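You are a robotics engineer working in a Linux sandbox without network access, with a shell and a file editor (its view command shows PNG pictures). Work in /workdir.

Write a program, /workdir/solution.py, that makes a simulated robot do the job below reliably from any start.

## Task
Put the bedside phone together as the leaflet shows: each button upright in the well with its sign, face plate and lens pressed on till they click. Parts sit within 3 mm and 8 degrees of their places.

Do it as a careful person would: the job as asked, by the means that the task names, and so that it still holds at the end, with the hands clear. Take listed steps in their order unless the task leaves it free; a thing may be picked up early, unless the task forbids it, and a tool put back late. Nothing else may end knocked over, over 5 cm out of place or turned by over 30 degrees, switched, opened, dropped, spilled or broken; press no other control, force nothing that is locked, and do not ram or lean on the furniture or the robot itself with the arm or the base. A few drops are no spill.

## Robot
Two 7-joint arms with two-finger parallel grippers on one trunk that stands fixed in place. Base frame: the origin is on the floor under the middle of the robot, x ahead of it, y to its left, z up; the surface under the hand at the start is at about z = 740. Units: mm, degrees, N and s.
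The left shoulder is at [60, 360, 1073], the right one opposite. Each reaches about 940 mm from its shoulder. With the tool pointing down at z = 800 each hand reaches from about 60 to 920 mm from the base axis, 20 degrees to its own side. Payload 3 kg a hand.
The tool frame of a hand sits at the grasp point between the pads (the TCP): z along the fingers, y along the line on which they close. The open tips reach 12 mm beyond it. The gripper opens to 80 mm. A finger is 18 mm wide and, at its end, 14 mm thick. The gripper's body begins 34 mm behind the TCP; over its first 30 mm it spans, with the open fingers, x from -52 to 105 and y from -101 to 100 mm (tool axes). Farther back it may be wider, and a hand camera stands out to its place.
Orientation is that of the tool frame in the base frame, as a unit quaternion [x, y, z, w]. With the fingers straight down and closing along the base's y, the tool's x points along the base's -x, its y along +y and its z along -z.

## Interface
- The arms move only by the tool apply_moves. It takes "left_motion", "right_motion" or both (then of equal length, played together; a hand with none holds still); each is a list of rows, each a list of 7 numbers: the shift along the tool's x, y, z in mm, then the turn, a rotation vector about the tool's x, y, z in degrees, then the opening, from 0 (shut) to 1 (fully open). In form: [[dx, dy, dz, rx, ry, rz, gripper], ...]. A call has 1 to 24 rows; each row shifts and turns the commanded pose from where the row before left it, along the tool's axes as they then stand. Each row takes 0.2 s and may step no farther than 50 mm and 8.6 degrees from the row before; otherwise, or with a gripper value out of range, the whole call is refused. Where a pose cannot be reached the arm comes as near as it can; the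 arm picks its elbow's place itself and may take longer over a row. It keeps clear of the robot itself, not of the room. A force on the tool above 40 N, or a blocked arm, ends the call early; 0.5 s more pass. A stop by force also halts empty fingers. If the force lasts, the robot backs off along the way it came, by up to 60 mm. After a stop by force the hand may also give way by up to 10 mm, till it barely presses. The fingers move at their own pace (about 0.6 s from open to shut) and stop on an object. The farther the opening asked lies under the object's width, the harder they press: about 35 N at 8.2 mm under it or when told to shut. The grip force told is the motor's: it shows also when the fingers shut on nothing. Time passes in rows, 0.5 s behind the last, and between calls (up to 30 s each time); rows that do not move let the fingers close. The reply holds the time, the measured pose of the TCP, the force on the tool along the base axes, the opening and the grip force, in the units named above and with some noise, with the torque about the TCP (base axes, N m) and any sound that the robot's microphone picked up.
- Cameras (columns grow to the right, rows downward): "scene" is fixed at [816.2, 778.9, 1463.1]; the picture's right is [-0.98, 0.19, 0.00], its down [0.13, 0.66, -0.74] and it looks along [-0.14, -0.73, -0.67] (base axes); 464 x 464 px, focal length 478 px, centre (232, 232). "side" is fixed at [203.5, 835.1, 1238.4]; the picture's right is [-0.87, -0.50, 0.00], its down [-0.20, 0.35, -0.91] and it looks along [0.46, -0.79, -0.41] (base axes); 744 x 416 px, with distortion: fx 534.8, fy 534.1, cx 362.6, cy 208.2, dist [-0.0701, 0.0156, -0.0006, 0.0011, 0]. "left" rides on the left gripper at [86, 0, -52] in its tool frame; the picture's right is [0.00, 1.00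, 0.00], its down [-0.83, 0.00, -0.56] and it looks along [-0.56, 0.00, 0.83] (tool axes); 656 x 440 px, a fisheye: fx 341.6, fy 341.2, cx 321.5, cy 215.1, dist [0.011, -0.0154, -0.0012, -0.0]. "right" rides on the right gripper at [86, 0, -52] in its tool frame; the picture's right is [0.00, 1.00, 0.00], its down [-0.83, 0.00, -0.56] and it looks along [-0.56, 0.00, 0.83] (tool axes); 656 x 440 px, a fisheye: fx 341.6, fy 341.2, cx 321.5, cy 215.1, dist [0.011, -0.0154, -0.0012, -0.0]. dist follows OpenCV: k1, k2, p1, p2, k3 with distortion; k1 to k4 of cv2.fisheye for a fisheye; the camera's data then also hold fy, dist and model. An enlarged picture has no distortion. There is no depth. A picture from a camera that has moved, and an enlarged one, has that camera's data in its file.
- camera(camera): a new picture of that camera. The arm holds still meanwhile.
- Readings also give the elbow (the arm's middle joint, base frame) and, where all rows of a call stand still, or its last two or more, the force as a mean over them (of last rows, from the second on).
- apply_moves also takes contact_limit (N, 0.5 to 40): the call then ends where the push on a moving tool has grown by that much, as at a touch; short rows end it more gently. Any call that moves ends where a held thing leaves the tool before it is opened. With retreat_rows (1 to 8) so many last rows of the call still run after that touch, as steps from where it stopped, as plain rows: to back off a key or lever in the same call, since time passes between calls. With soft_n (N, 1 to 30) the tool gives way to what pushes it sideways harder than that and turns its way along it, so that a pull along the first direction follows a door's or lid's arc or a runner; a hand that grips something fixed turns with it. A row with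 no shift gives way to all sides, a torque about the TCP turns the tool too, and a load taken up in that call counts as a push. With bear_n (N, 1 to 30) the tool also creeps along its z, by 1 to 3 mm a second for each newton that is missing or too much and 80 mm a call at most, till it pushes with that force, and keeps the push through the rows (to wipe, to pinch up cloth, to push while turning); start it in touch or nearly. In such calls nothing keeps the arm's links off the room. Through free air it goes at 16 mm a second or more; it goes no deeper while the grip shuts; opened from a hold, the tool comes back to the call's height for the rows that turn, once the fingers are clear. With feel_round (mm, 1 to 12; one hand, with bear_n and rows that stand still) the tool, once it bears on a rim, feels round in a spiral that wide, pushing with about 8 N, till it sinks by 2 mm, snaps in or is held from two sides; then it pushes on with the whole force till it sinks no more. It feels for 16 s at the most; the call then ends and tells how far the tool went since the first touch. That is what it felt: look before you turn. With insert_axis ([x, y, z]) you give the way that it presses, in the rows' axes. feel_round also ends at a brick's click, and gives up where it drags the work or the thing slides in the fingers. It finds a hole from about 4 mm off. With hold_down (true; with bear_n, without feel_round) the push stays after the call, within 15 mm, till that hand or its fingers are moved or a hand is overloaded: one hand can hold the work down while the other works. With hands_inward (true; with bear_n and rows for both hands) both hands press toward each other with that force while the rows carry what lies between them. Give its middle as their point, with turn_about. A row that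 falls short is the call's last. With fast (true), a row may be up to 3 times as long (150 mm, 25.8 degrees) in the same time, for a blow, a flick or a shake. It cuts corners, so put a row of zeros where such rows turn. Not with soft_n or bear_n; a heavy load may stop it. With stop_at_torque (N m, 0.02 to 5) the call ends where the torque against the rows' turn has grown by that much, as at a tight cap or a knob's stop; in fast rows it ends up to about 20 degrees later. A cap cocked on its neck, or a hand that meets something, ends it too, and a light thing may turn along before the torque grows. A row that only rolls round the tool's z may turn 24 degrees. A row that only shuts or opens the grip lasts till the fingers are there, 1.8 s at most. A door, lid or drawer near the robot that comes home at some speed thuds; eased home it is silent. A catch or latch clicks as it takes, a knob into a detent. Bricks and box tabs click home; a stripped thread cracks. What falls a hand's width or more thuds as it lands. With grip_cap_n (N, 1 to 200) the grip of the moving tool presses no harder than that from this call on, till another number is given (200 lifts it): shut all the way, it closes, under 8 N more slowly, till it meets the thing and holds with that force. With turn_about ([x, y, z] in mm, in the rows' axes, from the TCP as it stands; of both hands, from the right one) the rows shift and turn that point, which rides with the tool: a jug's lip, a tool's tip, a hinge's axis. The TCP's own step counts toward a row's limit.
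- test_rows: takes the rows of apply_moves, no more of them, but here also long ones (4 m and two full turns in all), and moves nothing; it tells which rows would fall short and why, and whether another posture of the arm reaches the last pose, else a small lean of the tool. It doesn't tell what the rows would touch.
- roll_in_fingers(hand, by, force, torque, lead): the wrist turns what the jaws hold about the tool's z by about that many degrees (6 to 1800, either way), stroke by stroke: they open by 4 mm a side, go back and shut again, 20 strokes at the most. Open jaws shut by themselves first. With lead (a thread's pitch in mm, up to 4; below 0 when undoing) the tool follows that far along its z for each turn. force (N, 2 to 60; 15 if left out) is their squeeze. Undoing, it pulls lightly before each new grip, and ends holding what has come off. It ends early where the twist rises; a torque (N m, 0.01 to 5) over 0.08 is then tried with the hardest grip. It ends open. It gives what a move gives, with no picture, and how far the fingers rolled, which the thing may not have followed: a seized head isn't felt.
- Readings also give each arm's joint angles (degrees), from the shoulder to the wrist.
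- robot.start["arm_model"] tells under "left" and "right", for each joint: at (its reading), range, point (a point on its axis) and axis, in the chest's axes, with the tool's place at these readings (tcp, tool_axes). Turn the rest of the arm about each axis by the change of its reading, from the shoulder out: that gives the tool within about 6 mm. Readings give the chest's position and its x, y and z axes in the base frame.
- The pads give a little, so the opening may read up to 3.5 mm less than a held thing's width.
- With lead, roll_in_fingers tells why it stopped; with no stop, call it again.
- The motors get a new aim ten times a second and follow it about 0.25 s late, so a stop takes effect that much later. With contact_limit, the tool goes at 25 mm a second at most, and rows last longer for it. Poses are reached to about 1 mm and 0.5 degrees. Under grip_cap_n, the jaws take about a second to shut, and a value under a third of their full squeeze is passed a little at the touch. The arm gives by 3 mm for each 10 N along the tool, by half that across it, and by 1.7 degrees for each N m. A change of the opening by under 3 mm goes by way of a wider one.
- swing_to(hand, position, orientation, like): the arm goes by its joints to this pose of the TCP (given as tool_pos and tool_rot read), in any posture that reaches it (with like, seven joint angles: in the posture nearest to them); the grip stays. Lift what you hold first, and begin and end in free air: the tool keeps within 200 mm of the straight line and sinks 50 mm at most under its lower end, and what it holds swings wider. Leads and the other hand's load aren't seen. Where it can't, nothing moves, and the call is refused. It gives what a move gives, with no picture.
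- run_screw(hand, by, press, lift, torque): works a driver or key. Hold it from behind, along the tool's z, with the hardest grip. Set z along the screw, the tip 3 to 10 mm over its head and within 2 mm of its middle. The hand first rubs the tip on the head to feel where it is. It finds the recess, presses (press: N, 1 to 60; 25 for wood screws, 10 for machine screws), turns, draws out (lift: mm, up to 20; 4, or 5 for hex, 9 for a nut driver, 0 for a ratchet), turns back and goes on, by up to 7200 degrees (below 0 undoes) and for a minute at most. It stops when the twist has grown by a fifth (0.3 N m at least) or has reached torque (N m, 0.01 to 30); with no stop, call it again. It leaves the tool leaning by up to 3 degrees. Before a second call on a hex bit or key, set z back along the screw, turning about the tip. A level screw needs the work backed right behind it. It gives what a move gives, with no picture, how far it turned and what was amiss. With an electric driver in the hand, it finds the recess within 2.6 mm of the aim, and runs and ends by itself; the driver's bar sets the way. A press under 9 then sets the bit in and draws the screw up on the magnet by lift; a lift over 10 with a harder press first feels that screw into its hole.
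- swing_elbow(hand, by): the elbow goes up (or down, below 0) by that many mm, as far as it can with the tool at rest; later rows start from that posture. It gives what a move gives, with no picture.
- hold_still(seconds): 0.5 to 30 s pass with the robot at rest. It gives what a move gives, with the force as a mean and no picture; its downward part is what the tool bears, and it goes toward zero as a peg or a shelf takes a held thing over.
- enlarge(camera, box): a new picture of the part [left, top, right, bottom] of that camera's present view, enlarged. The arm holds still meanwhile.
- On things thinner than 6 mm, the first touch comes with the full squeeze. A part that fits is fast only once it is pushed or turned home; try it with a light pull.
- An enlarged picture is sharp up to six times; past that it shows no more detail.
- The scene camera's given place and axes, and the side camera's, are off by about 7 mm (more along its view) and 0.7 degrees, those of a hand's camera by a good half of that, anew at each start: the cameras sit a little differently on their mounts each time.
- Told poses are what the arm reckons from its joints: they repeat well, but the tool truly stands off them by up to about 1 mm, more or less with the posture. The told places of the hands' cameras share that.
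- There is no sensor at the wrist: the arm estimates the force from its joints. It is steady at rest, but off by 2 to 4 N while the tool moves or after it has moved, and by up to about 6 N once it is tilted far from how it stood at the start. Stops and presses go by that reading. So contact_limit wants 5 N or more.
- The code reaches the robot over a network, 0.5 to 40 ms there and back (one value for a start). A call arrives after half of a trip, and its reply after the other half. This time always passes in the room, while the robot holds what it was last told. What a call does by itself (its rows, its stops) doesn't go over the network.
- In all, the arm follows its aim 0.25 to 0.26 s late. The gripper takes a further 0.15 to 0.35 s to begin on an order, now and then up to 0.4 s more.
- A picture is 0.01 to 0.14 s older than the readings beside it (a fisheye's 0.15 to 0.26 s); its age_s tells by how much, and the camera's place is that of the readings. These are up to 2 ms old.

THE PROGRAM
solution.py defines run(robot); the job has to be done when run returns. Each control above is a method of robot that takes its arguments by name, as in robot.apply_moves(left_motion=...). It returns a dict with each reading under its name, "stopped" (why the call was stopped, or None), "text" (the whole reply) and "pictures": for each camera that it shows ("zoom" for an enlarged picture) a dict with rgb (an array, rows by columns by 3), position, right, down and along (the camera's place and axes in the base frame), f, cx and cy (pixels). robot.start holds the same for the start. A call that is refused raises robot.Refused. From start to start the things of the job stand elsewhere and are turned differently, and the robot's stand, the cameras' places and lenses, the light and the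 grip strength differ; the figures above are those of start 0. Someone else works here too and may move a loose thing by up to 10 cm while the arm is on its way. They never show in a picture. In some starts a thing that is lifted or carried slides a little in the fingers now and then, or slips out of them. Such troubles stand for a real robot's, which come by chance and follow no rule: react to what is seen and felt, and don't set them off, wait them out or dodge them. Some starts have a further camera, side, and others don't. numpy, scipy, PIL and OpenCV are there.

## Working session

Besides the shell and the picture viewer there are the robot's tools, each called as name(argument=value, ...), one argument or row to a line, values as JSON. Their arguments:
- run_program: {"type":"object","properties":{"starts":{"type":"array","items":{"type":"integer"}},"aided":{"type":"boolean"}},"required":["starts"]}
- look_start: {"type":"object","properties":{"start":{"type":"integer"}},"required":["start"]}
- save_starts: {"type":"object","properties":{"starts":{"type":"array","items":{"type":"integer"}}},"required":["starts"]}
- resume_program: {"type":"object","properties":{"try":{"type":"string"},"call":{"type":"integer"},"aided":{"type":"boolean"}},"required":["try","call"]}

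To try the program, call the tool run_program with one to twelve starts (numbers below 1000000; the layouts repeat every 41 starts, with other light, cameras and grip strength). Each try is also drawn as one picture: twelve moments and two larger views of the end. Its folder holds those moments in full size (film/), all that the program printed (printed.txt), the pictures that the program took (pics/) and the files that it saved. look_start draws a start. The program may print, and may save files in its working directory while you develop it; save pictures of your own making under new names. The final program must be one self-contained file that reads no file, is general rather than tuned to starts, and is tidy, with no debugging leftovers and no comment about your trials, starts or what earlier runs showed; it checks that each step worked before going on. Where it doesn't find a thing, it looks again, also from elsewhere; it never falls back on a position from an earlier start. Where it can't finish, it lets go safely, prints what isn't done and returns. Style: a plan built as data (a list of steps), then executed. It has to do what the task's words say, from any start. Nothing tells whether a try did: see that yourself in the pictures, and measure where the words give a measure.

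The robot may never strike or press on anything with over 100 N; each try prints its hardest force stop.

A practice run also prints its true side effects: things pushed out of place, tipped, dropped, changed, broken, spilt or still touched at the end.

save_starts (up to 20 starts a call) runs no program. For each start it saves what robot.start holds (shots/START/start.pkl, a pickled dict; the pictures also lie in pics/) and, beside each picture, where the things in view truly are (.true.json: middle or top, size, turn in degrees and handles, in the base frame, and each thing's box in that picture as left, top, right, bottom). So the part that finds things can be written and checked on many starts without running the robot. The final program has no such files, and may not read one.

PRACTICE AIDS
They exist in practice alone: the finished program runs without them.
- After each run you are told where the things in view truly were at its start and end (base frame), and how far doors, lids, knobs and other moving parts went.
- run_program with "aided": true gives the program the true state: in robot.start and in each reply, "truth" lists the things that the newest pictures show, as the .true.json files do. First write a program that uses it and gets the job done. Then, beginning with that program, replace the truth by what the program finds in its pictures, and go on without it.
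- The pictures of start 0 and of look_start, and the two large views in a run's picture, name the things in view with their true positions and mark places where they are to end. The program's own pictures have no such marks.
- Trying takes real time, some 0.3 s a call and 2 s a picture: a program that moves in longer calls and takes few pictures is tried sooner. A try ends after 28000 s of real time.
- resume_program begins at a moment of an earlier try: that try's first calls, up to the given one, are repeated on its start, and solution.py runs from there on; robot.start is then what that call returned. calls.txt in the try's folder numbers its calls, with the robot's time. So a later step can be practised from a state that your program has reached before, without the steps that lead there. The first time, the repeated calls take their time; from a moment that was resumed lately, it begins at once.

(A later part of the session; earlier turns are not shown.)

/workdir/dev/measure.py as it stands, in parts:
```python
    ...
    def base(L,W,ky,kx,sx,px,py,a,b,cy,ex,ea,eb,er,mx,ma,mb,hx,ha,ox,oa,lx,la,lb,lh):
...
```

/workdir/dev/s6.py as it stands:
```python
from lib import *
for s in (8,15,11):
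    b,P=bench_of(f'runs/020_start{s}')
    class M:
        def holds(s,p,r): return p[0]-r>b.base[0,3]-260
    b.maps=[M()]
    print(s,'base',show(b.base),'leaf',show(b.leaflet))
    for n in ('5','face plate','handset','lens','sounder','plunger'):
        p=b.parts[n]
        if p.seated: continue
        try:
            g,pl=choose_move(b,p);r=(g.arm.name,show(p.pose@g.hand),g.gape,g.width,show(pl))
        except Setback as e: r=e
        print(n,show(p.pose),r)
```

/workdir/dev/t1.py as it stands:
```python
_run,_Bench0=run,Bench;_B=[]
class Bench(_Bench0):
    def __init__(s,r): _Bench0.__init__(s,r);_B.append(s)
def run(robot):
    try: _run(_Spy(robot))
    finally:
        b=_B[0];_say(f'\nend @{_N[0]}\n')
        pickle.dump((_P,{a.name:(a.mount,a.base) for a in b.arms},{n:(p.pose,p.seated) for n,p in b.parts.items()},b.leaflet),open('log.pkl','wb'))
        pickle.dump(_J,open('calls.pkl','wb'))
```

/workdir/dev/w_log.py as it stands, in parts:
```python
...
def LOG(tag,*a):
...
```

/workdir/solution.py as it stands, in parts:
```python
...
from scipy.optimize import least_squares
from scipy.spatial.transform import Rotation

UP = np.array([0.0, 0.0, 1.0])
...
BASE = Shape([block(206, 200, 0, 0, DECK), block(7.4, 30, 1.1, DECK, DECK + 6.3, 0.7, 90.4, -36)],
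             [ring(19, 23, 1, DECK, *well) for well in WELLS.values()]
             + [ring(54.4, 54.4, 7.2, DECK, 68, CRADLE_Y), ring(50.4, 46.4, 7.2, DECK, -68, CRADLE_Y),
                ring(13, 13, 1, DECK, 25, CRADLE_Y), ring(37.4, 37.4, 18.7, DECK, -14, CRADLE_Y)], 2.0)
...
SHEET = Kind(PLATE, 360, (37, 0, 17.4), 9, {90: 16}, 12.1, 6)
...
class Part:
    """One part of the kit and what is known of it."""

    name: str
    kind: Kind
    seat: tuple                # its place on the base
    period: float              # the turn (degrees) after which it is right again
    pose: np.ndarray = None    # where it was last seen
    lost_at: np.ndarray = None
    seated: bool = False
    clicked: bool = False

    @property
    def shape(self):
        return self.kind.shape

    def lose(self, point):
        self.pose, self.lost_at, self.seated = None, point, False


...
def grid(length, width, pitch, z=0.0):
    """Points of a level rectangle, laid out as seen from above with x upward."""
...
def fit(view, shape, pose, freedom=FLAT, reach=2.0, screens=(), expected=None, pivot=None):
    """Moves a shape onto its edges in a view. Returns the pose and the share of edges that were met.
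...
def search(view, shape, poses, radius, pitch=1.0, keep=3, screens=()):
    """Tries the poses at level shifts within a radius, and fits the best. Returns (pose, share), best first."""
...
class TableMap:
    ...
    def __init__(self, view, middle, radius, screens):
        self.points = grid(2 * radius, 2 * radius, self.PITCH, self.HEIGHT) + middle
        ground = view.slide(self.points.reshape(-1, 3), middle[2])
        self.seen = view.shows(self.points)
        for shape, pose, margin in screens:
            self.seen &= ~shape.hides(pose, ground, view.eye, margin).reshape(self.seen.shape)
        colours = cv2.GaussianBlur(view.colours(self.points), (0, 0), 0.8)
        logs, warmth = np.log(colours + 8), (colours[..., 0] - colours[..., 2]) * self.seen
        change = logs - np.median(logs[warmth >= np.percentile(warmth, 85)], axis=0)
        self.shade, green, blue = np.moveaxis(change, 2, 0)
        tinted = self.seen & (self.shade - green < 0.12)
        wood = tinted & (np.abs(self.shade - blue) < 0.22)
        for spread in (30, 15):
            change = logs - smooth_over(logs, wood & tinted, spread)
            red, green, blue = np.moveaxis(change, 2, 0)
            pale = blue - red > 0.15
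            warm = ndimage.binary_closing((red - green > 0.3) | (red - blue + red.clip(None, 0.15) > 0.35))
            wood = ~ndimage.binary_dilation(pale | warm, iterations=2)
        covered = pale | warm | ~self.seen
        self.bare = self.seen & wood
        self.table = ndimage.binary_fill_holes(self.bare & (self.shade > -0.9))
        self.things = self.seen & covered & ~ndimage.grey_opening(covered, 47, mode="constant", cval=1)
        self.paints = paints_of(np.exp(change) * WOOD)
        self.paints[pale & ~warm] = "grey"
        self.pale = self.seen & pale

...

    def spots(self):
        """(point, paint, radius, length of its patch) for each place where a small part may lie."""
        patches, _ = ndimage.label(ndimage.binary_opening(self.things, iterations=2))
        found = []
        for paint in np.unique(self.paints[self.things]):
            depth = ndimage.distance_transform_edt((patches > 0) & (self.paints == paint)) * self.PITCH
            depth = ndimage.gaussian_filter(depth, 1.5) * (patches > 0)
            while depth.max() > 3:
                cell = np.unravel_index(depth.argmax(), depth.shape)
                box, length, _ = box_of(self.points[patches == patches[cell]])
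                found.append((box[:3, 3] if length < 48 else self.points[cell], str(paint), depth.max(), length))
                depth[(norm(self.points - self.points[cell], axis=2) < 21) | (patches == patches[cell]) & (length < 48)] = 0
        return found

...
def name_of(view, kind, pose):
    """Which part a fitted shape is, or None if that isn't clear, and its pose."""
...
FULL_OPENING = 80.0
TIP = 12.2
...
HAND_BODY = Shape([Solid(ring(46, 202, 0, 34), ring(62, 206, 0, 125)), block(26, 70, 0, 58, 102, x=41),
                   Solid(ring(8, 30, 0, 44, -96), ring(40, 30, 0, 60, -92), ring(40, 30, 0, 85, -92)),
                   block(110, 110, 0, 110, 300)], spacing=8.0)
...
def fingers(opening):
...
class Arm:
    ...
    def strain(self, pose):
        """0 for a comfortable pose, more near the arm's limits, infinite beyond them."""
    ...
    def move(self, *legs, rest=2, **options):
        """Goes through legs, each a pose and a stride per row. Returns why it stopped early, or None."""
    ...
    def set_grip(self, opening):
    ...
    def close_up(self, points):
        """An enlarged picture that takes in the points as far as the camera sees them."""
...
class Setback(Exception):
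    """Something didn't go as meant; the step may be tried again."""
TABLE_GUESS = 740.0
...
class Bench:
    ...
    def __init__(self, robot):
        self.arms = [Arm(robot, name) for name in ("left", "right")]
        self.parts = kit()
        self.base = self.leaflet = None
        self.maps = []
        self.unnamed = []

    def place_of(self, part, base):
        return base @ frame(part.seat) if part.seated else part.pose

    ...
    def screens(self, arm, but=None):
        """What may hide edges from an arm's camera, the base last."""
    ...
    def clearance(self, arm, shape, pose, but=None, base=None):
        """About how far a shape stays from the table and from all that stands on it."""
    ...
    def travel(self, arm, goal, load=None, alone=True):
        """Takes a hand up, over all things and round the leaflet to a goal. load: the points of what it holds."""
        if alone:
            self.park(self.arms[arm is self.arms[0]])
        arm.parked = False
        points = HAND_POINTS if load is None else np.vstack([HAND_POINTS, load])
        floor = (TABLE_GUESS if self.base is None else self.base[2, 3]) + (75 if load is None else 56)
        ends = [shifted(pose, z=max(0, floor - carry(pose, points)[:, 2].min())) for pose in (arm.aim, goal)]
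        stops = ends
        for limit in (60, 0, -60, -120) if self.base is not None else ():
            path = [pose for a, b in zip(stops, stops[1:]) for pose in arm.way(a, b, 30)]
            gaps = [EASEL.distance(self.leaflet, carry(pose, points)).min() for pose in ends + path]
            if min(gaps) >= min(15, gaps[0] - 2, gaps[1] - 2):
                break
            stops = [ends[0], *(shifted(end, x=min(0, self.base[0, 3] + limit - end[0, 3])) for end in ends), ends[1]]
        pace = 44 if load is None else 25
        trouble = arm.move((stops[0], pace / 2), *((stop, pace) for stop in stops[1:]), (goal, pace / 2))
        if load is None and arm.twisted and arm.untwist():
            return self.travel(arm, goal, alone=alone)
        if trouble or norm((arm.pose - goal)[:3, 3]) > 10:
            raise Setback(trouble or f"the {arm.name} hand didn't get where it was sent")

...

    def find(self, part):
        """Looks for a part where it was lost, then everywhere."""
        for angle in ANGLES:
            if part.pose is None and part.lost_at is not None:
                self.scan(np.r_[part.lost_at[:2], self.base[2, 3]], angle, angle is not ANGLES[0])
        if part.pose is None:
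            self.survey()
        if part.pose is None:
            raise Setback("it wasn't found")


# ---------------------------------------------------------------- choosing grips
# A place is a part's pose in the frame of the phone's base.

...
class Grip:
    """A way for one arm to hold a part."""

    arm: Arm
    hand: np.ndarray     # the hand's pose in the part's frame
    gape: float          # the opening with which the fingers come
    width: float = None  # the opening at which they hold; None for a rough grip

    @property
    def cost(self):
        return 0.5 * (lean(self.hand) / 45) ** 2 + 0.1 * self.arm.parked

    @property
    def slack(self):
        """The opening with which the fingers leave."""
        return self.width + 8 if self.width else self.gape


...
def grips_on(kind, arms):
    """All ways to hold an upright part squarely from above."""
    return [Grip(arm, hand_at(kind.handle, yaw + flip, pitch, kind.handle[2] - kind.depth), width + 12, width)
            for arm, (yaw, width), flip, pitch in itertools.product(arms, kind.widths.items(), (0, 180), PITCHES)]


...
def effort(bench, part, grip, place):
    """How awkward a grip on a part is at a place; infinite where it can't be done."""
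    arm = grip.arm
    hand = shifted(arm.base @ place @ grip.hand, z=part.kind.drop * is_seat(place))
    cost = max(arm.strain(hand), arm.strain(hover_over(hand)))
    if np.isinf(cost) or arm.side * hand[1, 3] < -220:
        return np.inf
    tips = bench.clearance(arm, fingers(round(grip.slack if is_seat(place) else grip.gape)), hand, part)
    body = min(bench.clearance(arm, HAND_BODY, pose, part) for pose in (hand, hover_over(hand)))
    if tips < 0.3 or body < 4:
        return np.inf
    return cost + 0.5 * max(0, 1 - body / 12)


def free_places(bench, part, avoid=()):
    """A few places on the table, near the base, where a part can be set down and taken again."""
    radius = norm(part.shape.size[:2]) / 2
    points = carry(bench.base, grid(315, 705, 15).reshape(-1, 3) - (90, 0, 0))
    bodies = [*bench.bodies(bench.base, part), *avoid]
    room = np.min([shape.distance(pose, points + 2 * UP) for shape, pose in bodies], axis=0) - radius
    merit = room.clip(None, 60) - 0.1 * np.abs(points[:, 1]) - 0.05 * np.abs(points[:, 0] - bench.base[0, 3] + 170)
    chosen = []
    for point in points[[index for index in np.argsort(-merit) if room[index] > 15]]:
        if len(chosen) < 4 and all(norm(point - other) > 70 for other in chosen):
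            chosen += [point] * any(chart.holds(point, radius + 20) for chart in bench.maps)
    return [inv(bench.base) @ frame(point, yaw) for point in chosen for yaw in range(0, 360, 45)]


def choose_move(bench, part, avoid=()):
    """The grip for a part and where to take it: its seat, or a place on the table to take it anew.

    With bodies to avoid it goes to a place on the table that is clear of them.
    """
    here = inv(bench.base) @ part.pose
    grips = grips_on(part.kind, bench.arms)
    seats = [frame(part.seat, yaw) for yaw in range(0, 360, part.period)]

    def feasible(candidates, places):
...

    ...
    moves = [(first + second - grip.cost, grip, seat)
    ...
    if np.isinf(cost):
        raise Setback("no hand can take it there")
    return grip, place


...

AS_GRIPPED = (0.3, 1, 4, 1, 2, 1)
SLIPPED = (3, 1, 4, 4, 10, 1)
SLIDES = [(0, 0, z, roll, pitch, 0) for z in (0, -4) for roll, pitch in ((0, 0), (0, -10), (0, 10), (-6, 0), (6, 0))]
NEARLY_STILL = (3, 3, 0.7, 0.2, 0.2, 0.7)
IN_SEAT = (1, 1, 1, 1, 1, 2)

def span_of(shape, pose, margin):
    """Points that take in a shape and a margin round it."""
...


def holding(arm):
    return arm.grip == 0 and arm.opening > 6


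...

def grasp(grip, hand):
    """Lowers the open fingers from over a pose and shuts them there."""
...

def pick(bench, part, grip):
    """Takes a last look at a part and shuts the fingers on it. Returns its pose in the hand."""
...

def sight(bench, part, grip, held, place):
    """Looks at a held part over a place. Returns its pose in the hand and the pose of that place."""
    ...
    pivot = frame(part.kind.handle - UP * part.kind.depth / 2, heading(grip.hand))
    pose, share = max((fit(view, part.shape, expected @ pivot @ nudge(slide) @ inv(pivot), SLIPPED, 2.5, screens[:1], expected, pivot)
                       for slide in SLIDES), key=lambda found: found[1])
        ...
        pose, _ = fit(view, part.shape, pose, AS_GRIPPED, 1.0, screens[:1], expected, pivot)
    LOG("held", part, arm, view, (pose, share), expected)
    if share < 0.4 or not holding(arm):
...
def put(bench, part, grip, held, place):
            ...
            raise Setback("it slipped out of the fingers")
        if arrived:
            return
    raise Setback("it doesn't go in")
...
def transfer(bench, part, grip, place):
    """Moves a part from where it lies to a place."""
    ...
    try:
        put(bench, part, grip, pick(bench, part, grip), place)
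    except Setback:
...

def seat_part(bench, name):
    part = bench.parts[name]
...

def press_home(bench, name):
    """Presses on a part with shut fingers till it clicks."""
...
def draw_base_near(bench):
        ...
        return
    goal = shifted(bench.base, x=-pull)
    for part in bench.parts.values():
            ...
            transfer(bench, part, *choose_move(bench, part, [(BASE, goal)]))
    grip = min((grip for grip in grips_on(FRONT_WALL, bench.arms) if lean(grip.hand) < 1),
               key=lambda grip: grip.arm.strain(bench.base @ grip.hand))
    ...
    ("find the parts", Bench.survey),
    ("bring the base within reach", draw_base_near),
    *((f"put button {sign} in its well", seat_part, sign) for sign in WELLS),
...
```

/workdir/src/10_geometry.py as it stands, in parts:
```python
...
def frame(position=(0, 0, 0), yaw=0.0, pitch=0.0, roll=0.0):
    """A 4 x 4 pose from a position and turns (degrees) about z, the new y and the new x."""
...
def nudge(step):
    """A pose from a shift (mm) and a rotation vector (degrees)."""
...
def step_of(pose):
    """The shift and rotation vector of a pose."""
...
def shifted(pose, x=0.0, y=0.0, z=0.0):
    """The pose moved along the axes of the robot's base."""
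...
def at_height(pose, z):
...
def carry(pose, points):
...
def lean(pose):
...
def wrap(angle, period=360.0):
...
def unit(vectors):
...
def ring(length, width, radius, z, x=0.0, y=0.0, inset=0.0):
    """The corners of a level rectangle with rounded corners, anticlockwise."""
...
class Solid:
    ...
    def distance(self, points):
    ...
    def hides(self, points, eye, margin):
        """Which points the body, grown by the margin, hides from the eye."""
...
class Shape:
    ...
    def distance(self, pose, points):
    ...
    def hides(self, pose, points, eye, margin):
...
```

View /workdir/pics/a.png

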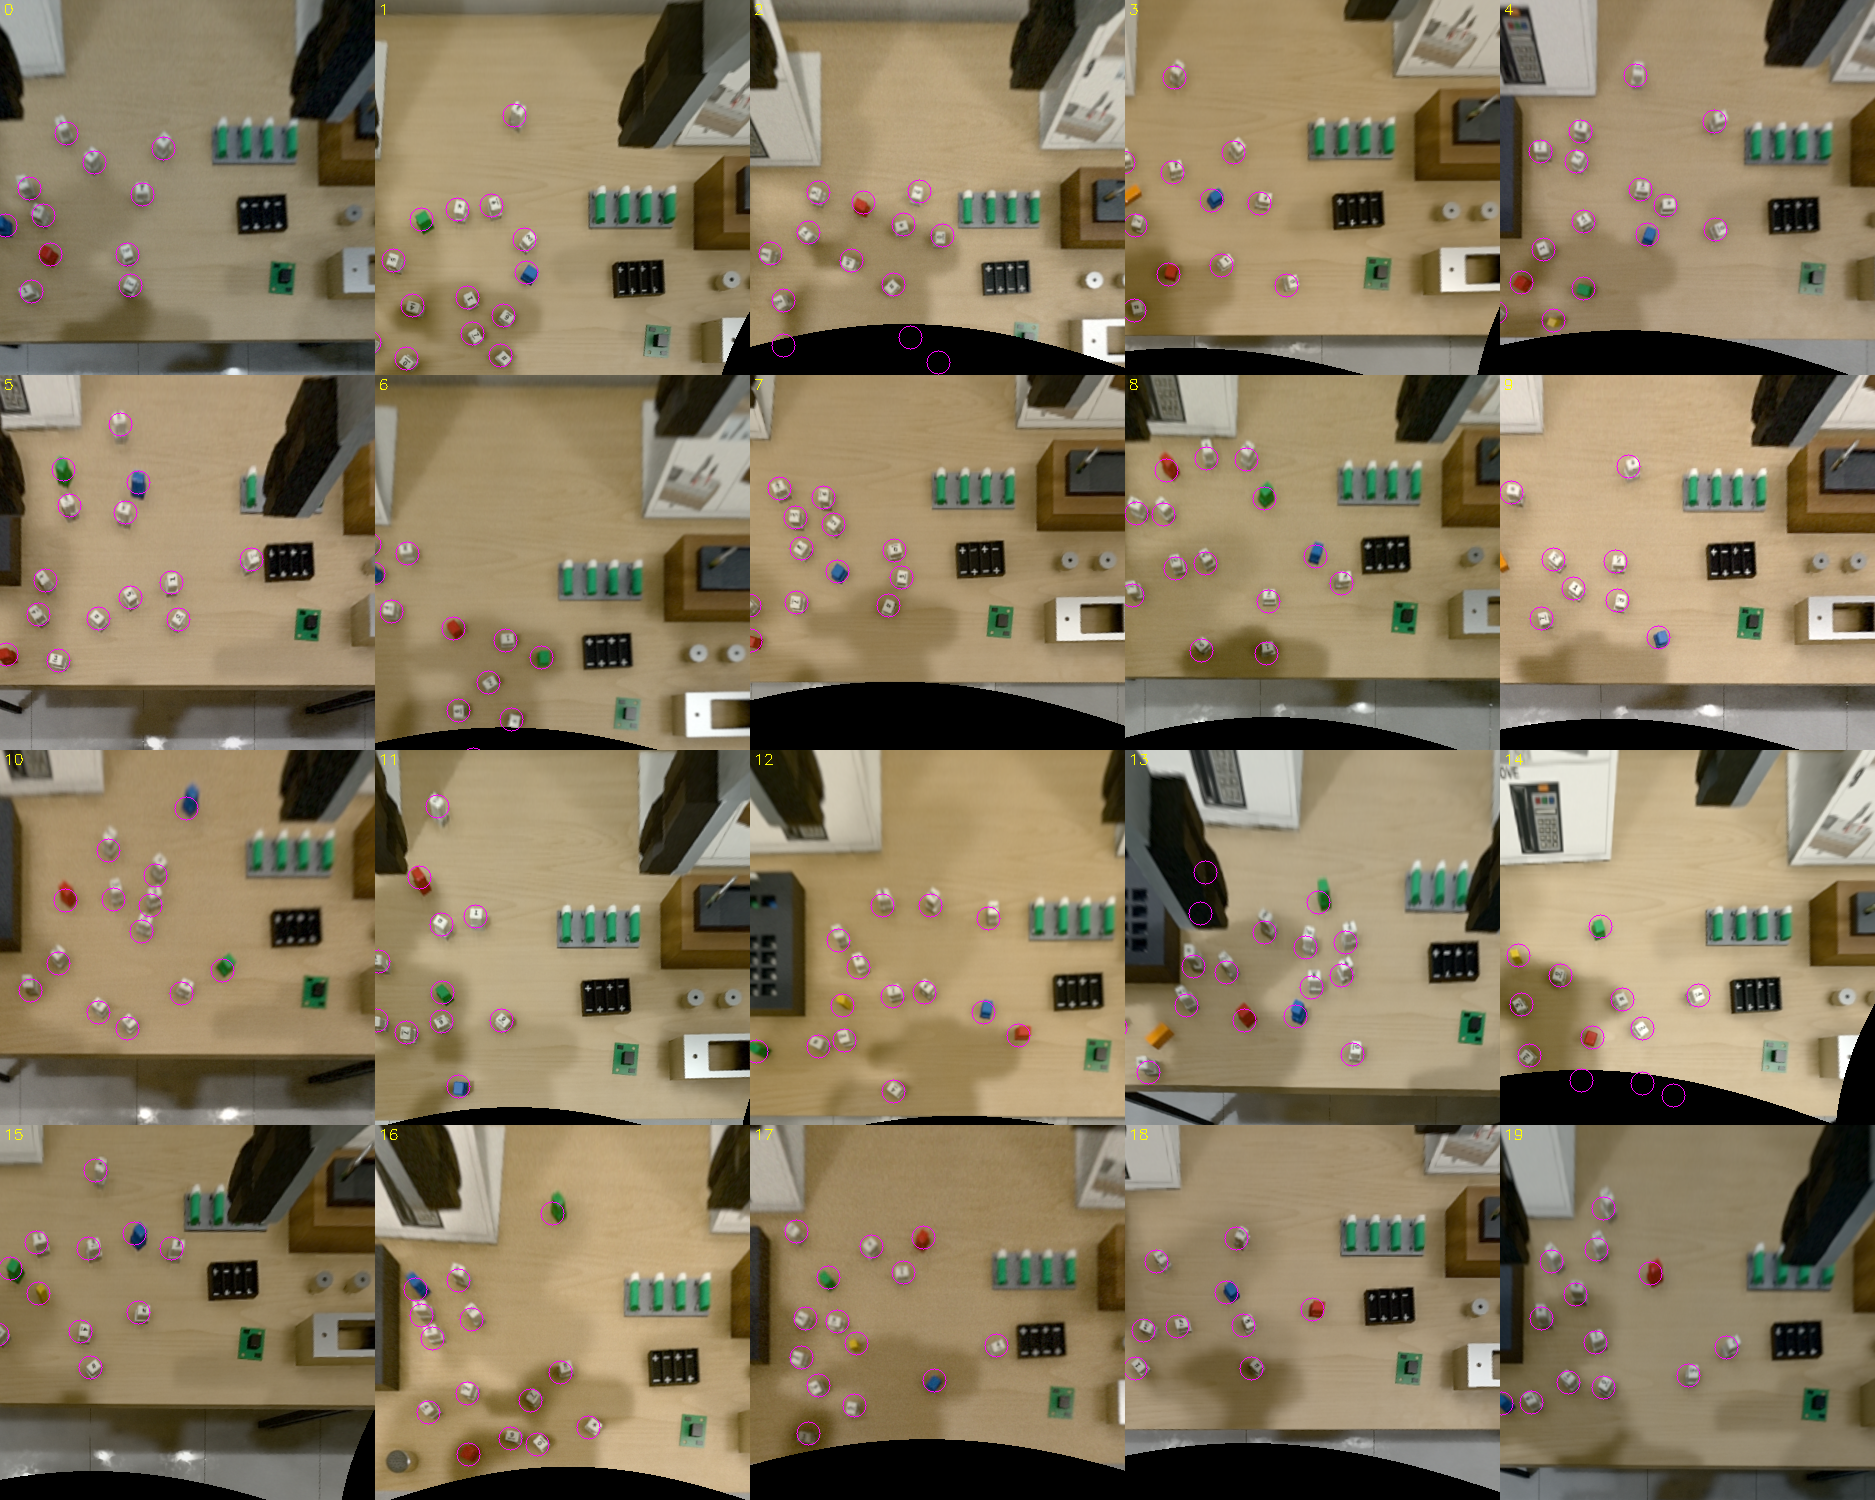

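```bash
cd /workdir && cat > src/55_planning.py <<'E'
# ---------------------------------------------------------------- choosing grips
# A place is a part's pose in the frame of the phone's base.

PITCHES = (0, -10, 10, -20, 20, -25, -29, 30, -32, 38, 46, 54)
PAD_MIDDLE = np.array([0, 0, -3.0])
HOVER = 55.0
REGRIP_COST = 1.0


@dataclass(eq=False)
class Grip:
    """A way for one arm to hold a part."""

    arm: Arm
    hand: np.ndarray     # the hand's pose in the part's frame
    gape: float          # the opening with which the fingers come
    width: float = None  # the opening at which they hold; None for a rough grip
    risk: float = 0.0

    @property
    def cost(self):
        return 0.5 * (min(lean(self.hand), 60) / 45) ** 2 + 0.1 * self.arm.parked + self.risk

    @property
    def slack(self):
        """The opening with which the fingers leave."""
        return self.width + 8 if self.width else self.gape


def hand_at(point, lowest, yaw, pitch, roll=0):
    """A hand with its pads on the upright through a point and its shut fingertips at a height."""
    hand = frame(point, yaw) @ frame(roll=roll) @ frame(pitch=pitch) @ frame(-PAD_MIDDLE)
    return shifted(hand, z=lowest - bottom(fingers(0), hand))


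def grips_on(kind, arms):
    """All ways to hold an upright part squarely from above."""
    return [Grip(arm, hand_at(kind.handle, kind.handle[2] - kind.depth, yaw + flip, pitch), width + 12, width)
            for arm, (yaw, width), flip, pitch in itertools.product(arms, kind.widths.items(), (0, 180), PITCHES)]


def scoops_on(kind, arms):
    """Rough grips on an upright part, from any side and with the hand leaning sideways too."""
    for yaw, pitch, roll in itertools.product(range(0, 360, 15), PITCHES, (0, -11, 11, -22, 22)):
        gape = round(np.ptp(carry(frame(yaw=-yaw), kind.shape.corners)[:, 1])) + 10
        hand = hand_at(kind.handle, kind.handle[2] - kind.depth - 5, yaw, pitch, roll)
        hand = shifted(hand, z=max(-abs(roll) / 4, 3 - bottom(fingers(gape), hand)))
        askew = abs(wrap(yaw, min(kind.period, 90)))
        if gape < FULL_OPENING and carry(hand, ring(18, 0.1, 0, -TIP))[:, 2].min() < kind.handle[2] - 6:
            yield from (Grip(arm, hand, gape, risk=(askew / 30) ** 2 + (roll / 30) ** 2) for arm in arms)


def rakes_on(kind, arms, way):
    """Open fingers set down behind a bar, so as to draw it one way along the part's x."""
    point = np.subtract(kind.handle, (way * (kind.widths[90] / 2 + 13), 0, 0))
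    return [Grip(arm, hand_at(point, kind.handle[2] - kind.depth, yaw, pitch), 44)
            for arm, yaw, pitch in itertools.product(arms, (0, 180), PITCHES)]


def hover_over(hand):
    return hand @ frame((0, 0, HOVER))


def is_seat(place):
    return place[2, 3] > 15 and lean(place) < 0.01


def effort(bench, part, grip, place):
    """How awkward a grip on a part is at a place; infinite where it can't be done."""
    arm = grip.arm
    hand = shifted(arm.base @ place @ grip.hand, z=part.kind.drop * is_seat(place))
    cost = max(arm.strain(hand), arm.strain(hover_over(hand)))
    if np.isinf(cost) or arm.side * hand[1, 3] < -220:
        return np.inf
    tips = fingers(round(grip.slack if is_seat(place) else grip.gape))
    if bench.clearance(arm, tips, hand, part) < 0.3:
        return np.inf
    room = min(bench.clearance(arm, HAND_BODY, pose, part) for pose in (hand, hover_over(hand)))
    if room < 4:
        return np.inf
    near = bench.strangers[norm(bench.strangers - hand[:3, 3], axis=1) < 180]
    apart = min(shape.distance(hand, near).min(initial=6) for shape in (tips, HAND_BODY))
    return cost + 0.5 * max(0, 1 - room / 12) + (6 - apart) / 4


def feasible(bench, part, grips, places):
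    """(cost, grip, place) for each grip that can be used at one of the places."""
    costs = ((grip.cost + effort(bench, part, grip, place), grip, place) for grip in grips for place in places)
    return [item for item in costs if item[0] < np.inf]


def cheapest(options):
    return min(options, key=lambda option: option[0], default=(np.inf, None, None))


def free_places(bench, part, avoid=()):
    """A few places on the table, near the base, where a part can be set down and taken again."""
    radius = norm(part.shape.size[:2]) / 2
    points = carry(bench.base, grid(315, 705, 15).reshape(-1, 3) - (90, 0, 0))
    bodies = [*bench.bodies(bench.base, part), *avoid]
    gaps = [shape.distance(pose, points + 2 * UP) for shape, pose in bodies]
    room = np.min([*gaps, KDTree(bench.strangers).query(points)[0]], axis=0) - radius
    merit = room.clip(None, 60) - 0.1 * np.abs(points[:, 1]) - 0.05 * np.abs(points[:, 0] - bench.base[0, 3] + 170)
    chosen = []
    for point in points[[index for index in np.argsort(-merit) if room[index] > 15]]:
        if len(chosen) < 4 and all(norm(point - other) > 70 for other in chosen):
            chosen += [point] * any(chart.holds(point, radius + 20) for chart in bench.maps)
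    return [inv(bench.base) @ frame(point, yaw) for point in chosen for yaw in range(0, 360, 45)]


def choose_move(bench, part, avoid=()):
    """The grip for a part and where to take it: its seat, or a place on the table to take it anew.

    With bodies to avoid it goes to a place on the table that is clear of them.
    """
    here = inv(bench.base) @ part.pose
    grips = grips_on(part.kind, bench.arms)
    picks, puts = feasible(bench, part, grips, [here]), feasible(bench, part, grips, part.seats)
    if not picks:
        picks = sorted(feasible(bench, part, scoops_on(part.kind, bench.arms), [here]), key=lambda pick: pick[0])[:12]
    moves = [(first + second - grip.cost, grip, seat)
             for first, grip, _ in picks for second, same, seat in puts if same is grip and not avoid]
    if cheapest(moves)[0] > cheapest(picks)[0] + cheapest(puts)[0] + REGRIP_COST:
        for place in free_places(bench, part, avoid):
            stay = functools.cache(functools.partial(effort, bench, part, place=place))
            first, grip, _ = cheapest((cost + stay(grip), grip, place) for cost, grip, _ in picks)
            moves.append((first + min(cost + stay(other) for cost, other, _ in puts) + REGRIP_COST, grip, place))
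    cost, grip, place = cheapest(moves)
    if np.isinf(cost):
        raise Setback("no hand can take it there")
    return grip, place


E
python - <<'E'
def sub(f,a,b):
    s=open(f).read(); assert s.count(a)==1,(f,a,s.count(a)); open(f,'w').write(s.replace(a,b))
open('dev/ed.py','w').write('''def sub(f,a,b):
    import glob
    f,=glob.glob(f'/workdir/src/{f}*') if '/' not in str(f) else [f]
    s=open(f).read(); assert s.count(a)==1,(f,a,s.count(a)); open(f,'w').write(s.replace(a,b))
def between(f,a,b,new):
    import glob
    f,=glob.glob(f'/workdir/src/{f}*')
    s=open(f).read();i=s.index(a);j=s.index(b,i+1) if b else len(s);open(f,'w').write(s[:i]+new+s[j:])
''')
import sys;sys.path.insert(0,'dev')
from ed import *
sub('00',"from scipy.spatial.transform","from scipy.spatial import KDTree\nfrom scipy.spatial.transform")
s=open('src/10_geometry.py').read()
open('src/10_geometry.py','w').write(s+'''def bottom(shape, pose):
    return carry(pose, shape.corners)[:, 2].min()


def span_of(shape, pose, margin):
    """Points that take in a shape and a margin round it."""
    return carry(pose, shape.corners + margin * unit(shape.corners - shape.middle))


''')
between('60','def span_of','def holding','')
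sub('25','''    def lose(self''','''    @property
    def seats(self):
        return [frame(self.seat, yaw) for yaw in range(0, 360, self.period)]

    def lose(self''')
sub('37','''        ground = view.slide(self.points.reshape(-1, 3), middle[2])
''','''        self.eye, self.ground = view.eye, view.slide(self.points, middle[2])
''')
sub('37',"~shape.hides(pose, ground, view.eye, margin)","~shape.hides(pose, self.ground.reshape(-1, 3), self.eye, margin)")
sub('37','''    def spots(self):''','''    def strangers(self, bodies):
        """Points on the things that are none of the bodies."""
        cells = ndimage.binary_opening(self.things, iterations=2)[::3, ::3]
        points, ground = self.points[::3, ::3][cells], self.ground[::3, ::3][cells]
        return points[~np.any([shape.hides(pose, ground, self.eye, 8) for shape, pose in bodies], axis=0)]

    def spots(self):''')
sub('50','''        self.unnamed = []

    def place_of''','''        self.unnamed = []
        self.strangers = np.empty((0, 3))

    def place_of''')
sub('50','''    def find(self, part):''','''    def note_strangers(self):
        """Enters what else stands on the table, as tall as it may be, so that the hands keep off it."""
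        points = np.vstack([self.strangers] + [chart.strangers(self.bodies(self.base)) for chart in self.maps])
        self.strangers = np.vstack([points + rise * UP for rise in (3, 23, 43)])

    def find(self, part):''')
sub('50',"floor = (TABLE_GUESS if self.base is None else self.base[2, 3]) + (75 if load is None else 56)","floor = (TABLE_GUESS if self.base is None else self.base[2, 3]) + (75 if load is None else 54 + np.ptp(load) / 12)")
sub('90','''    ("bring the base''','''    ("note what else is on the table", Bench.note_strangers),
    ("bring the base''')
between('60','AS_GRIPPED','NEARLY_STILL','''AS_GRIPPED = (0.3, 1, 0.6, 1, 2, 1)
SUNK = (0.3, 1, 4, 1, 2, 1)
SLIPPED = (3, 1, 4, 4, 10, 1)
SLIDES = [(0, 0, z, roll, pitch, 0) for z in (0, -4) for roll, pitch in ((0, 0), (0, -10), (0, 10), (-6, 0), (6, 0))]
''')
between('60','    pose, share = max((fit(view, part.shape, expected @ pivot','    LOG("held"','''    fits = [fit(view, part.shape, expected @ pivot @ nudge(slide) @ inv(pivot), SLIPPED, 2.5, screens[:1], expected, pivot)
            for slide in SLIDES]
    pose, share = next(found for found in fits if found[1] > max(share for _, share in fits) - 0.05)
    slide = step_of(inv(expected @ pivot) @ pose @ pivot)
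    for freedom, start in ((AS_GRIPPED, expected), (SUNK, pose)):
        plain, met = fit(view, part.shape, start, freedom, 1.5, screens[:1], expected, pivot)
        if met > share - 0.04 and (freedom is SUNK or slide[2] > -1.5):
            pose = plain
            break
''')
between('60','def seat_part','def press_home','''def make_room(bench, shape, start, goal):
    """Moves aside the loose parts that stand in the way of a thing that is to slide from a start to a goal."""
    for part in bench.parts.values():
        if part.pose is not None and not part.seated and part.shape is not shape:
            before, after = (shape.distance(pose, carry(part.pose, part.shape.points)).min() for pose in (start, goal))
            if after < min(15, before - 2):
                transfer(bench, part, *choose_move(bench, part, [(shape, goal)]))


def rake_in(bench, part):
    """Draws the face plate nearer, with open fingers behind its bar, till a hand can take it."""
    here = inv(bench.base) @ part.pose
    way = -np.sign(part.pose[0, 0])
    pull = next((pull for pull in range(30, 120, 10) if feasible(
        bench, part, grips_on(part.kind, bench.arms), [here @ frame((way * (pull - 25), 0, 0))])), 120)
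    goal = part.pose @ frame((way * pull, 0, 0))
    make_room(bench, part.shape, part.pose, goal)
    _, rake, _ = cheapest(feasible(bench, part, rakes_on(part.kind, bench.arms, way), [here]))
    if rake is None:
        raise Setback("no hand reaches it")
    LOG("move", part.name, rake, here)
    try:
        descend(rake.arm, approach(bench, part, rake))
        rake.arm.move((part.pose @ frame((way * pull, 0, 0)) @ rake.hand, 4), contact_limit=15)
        LOG("pulled", pull, rake.arm.force)
    finally:
        part.lose(goal[:3, 3])
        rake.arm.move((hover_over(shifted(rake.arm.aim, *-3 * way * goal[:3, 0])), 8))


def seat_part(bench, name):
    part = bench.parts[name]
    for _ in range(5):
        bench.find(part)
        here = inv(bench.base) @ part.pose
        if part.kind is SHEET and not feasible(bench, part, grips_on(SHEET, bench.arms), [here]):
            rake_in(bench, part)
        else:
            transfer(bench, part, *choose_move(bench, part))
        if part.seated:
            return
    raise Setback("no hand can take it to its place")


''')
between('60','def grasp','def sight','''def approach(bench, part, grip):
    """Takes the open fingers over a part and has a last look at it. Returns the pose for the hand."""
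    arm = grip.arm
    arm.grip = grip.gape
    bench.travel(arm, hover_over(part.pose @ grip.hand))
    view = arm.close_up(span_of(part.shape, part.pose, 22))
    poses = [at_height(part.pose, arm.base[2, 3]) @ frame(yaw=turn) for turn in (-3, -1.5, 0, 1.5, 3)]
    found = search(view, part.shape, poses, 8, keep=2, screens=bench.screens(arm, part))
    LOG("pick", part, arm, view, found[0] if found else None, part.pose)
    if not found or found[0][1] < 0.4 or name_of(view, part.kind, found[0][0])[0] not in (part.name, None):
        raise Setback("it isn't where it was")
    part.pose = found[0][0]
    return part.pose @ grip.hand


def descend(arm, hand):
    """Lowers the open fingers from over a pose."""
    if arm.move((hand @ frame((0, 0, 28)), 12), rest=1) or arm.move((hand, 4.5), contact_limit=10):
        raise Setback("the fingers met something on their way down")


def grasp(grip, hand):
    """Shuts the fingers on a thing. Returns its pose in the hand."""
    arm = grip.arm
    descend(arm, hand)
    arm.set_grip(0)
    LOG("grip", arm.opening)
    if not holding(arm) or grip.width and abs(arm.opening - grip.width) > 4:
        raise Setback("the fingers didn't get it")
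    return nudge(step_of(inv(arm.pose) @ hand) * (1, 0, 1, 0, 1, 0)) @ inv(grip.hand)


''')
sub('60',"pick(bench, part, grip), place)","grasp(grip, approach(bench, part, grip)), place)")
between('60','    goal = shifted(bench.base, x=-pull)','    grip = min((grip for grip in grips_on(FRONT','''    make_room(bench, BASE, bench.base, shifted(bench.base, x=-pull))
''')
sub('60',"        if arrived:\n","        if arrived or not grip.width:\n")
E
python dev/s5.py; python dev/s6.py | cut -c1-150 | tail -8; dev/mk
cat >> dev/w_log.py <<'E'
E
sed -i 's/,b.leaflet),open(.log.pkl.,.wb.))/,b.leaflet),open("log.pkl","wb"));np.save("strangers.npy",b.strangers)/' dev/t1.py; dev/mk; tail -3 solution.py
```

```text
3 [ 875.21 -131.22  770.63   57.    -29.      0.  ] 31 19 [-26.  -8.  20.   0.   0.   0.] 707 21.0 0.1
4 [ 877.39 -267.47  763.85   86.93   -9.81  -11.17] 32 None [-165.  180.    0.  135.    0.    0.] 704 12.0 2.7
5 [ 918.79 -243.39  770.46   18.    -25.      0.  ] 31 19 [ -2. -36.  20.   0.   0.   0.] 717 7.0 0.1
11 [ 907.7  -151.82  765.28   57.04  -28.42  -12.53] 28 None [-165. -135.    0.   45.    0.    0.] 716 5.0 1.8
15 [ 924.03 -203.12  770.55  156.     46.      0.  ] 27 15 [-225. -225.    0.    0.    0.    0.] 714 32.0 0.6
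plunger [ 728.4  -110.81  740.5    43.32    0.      0.  ] ('left', array([ 727.7 , -110.07,  771.04,  -46.68,  -20.  ,    0.  ]), 24, 12, array([25., 
11 base [674.05 121.51 740.19  -0.03   0.     0.  ] leaf [830.44 119.82 740.19   2.2    0.     0.  ]
5 [ 907.58 -149.74  740.19  -38.9     0.      0.  ] ('right', array([ 906.21, -150.68,  765.55,   57.9 ,  -31.34,  -12.91]), 28, None, array([-210.  ,
face plate [672.46 314.99 740.19   7.16   0.     0.  ] ('left', array([709.17, 319.6 , 760.79, -82.84,   0.  ,   0.  ]), 28, 16, array([ -9., -36.,  3
handset [657.72 447.36 739.61  -6.3    0.     0.  ] ('left', array([661.69, 446.92, 774.81,  -6.3 ,   0.  ,   0.  ]), 50, 38, array([ 0. , 64. , 22.5,
lens [539.35 313.22 740.19 166.32   0.     0.  ] ('left', array([539.85, 313.1 , 757.57, -13.68,  10.  ,   0.  ]), 49.8, 37.8, array([ 90.4, -36. ,  3
sounder [478.28 115.87 740.19  14.5    0.     0.  ] ('left', array([478.78, 116.  , 765.77,  14.5 ,  10.  ,   0.  ]), 48, 36, array([-14.,  64.,  20.,
plunger [450.53  11.16 740.19  46.81   0.     0.  ] ('left', array([450.91,  10.8 , 769.77, 136.81, -10.  ,   0.  ]), 24, 12, array([25., 64., 18., 90
        b=_B[0];_say(f'\nend @{_N[0]}\n')
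        pickle.dump((_P,{a.name:(a.mount,a.base) for a in b.arms},{n:(p.pose,p.seated) for n,p in b.parts.items()},b.leaflet),open("log.pkl","wb"));np.save("strangers.npy",b.strangers)
        pickle.dump(_J,open('calls.pkl','wb'))
```

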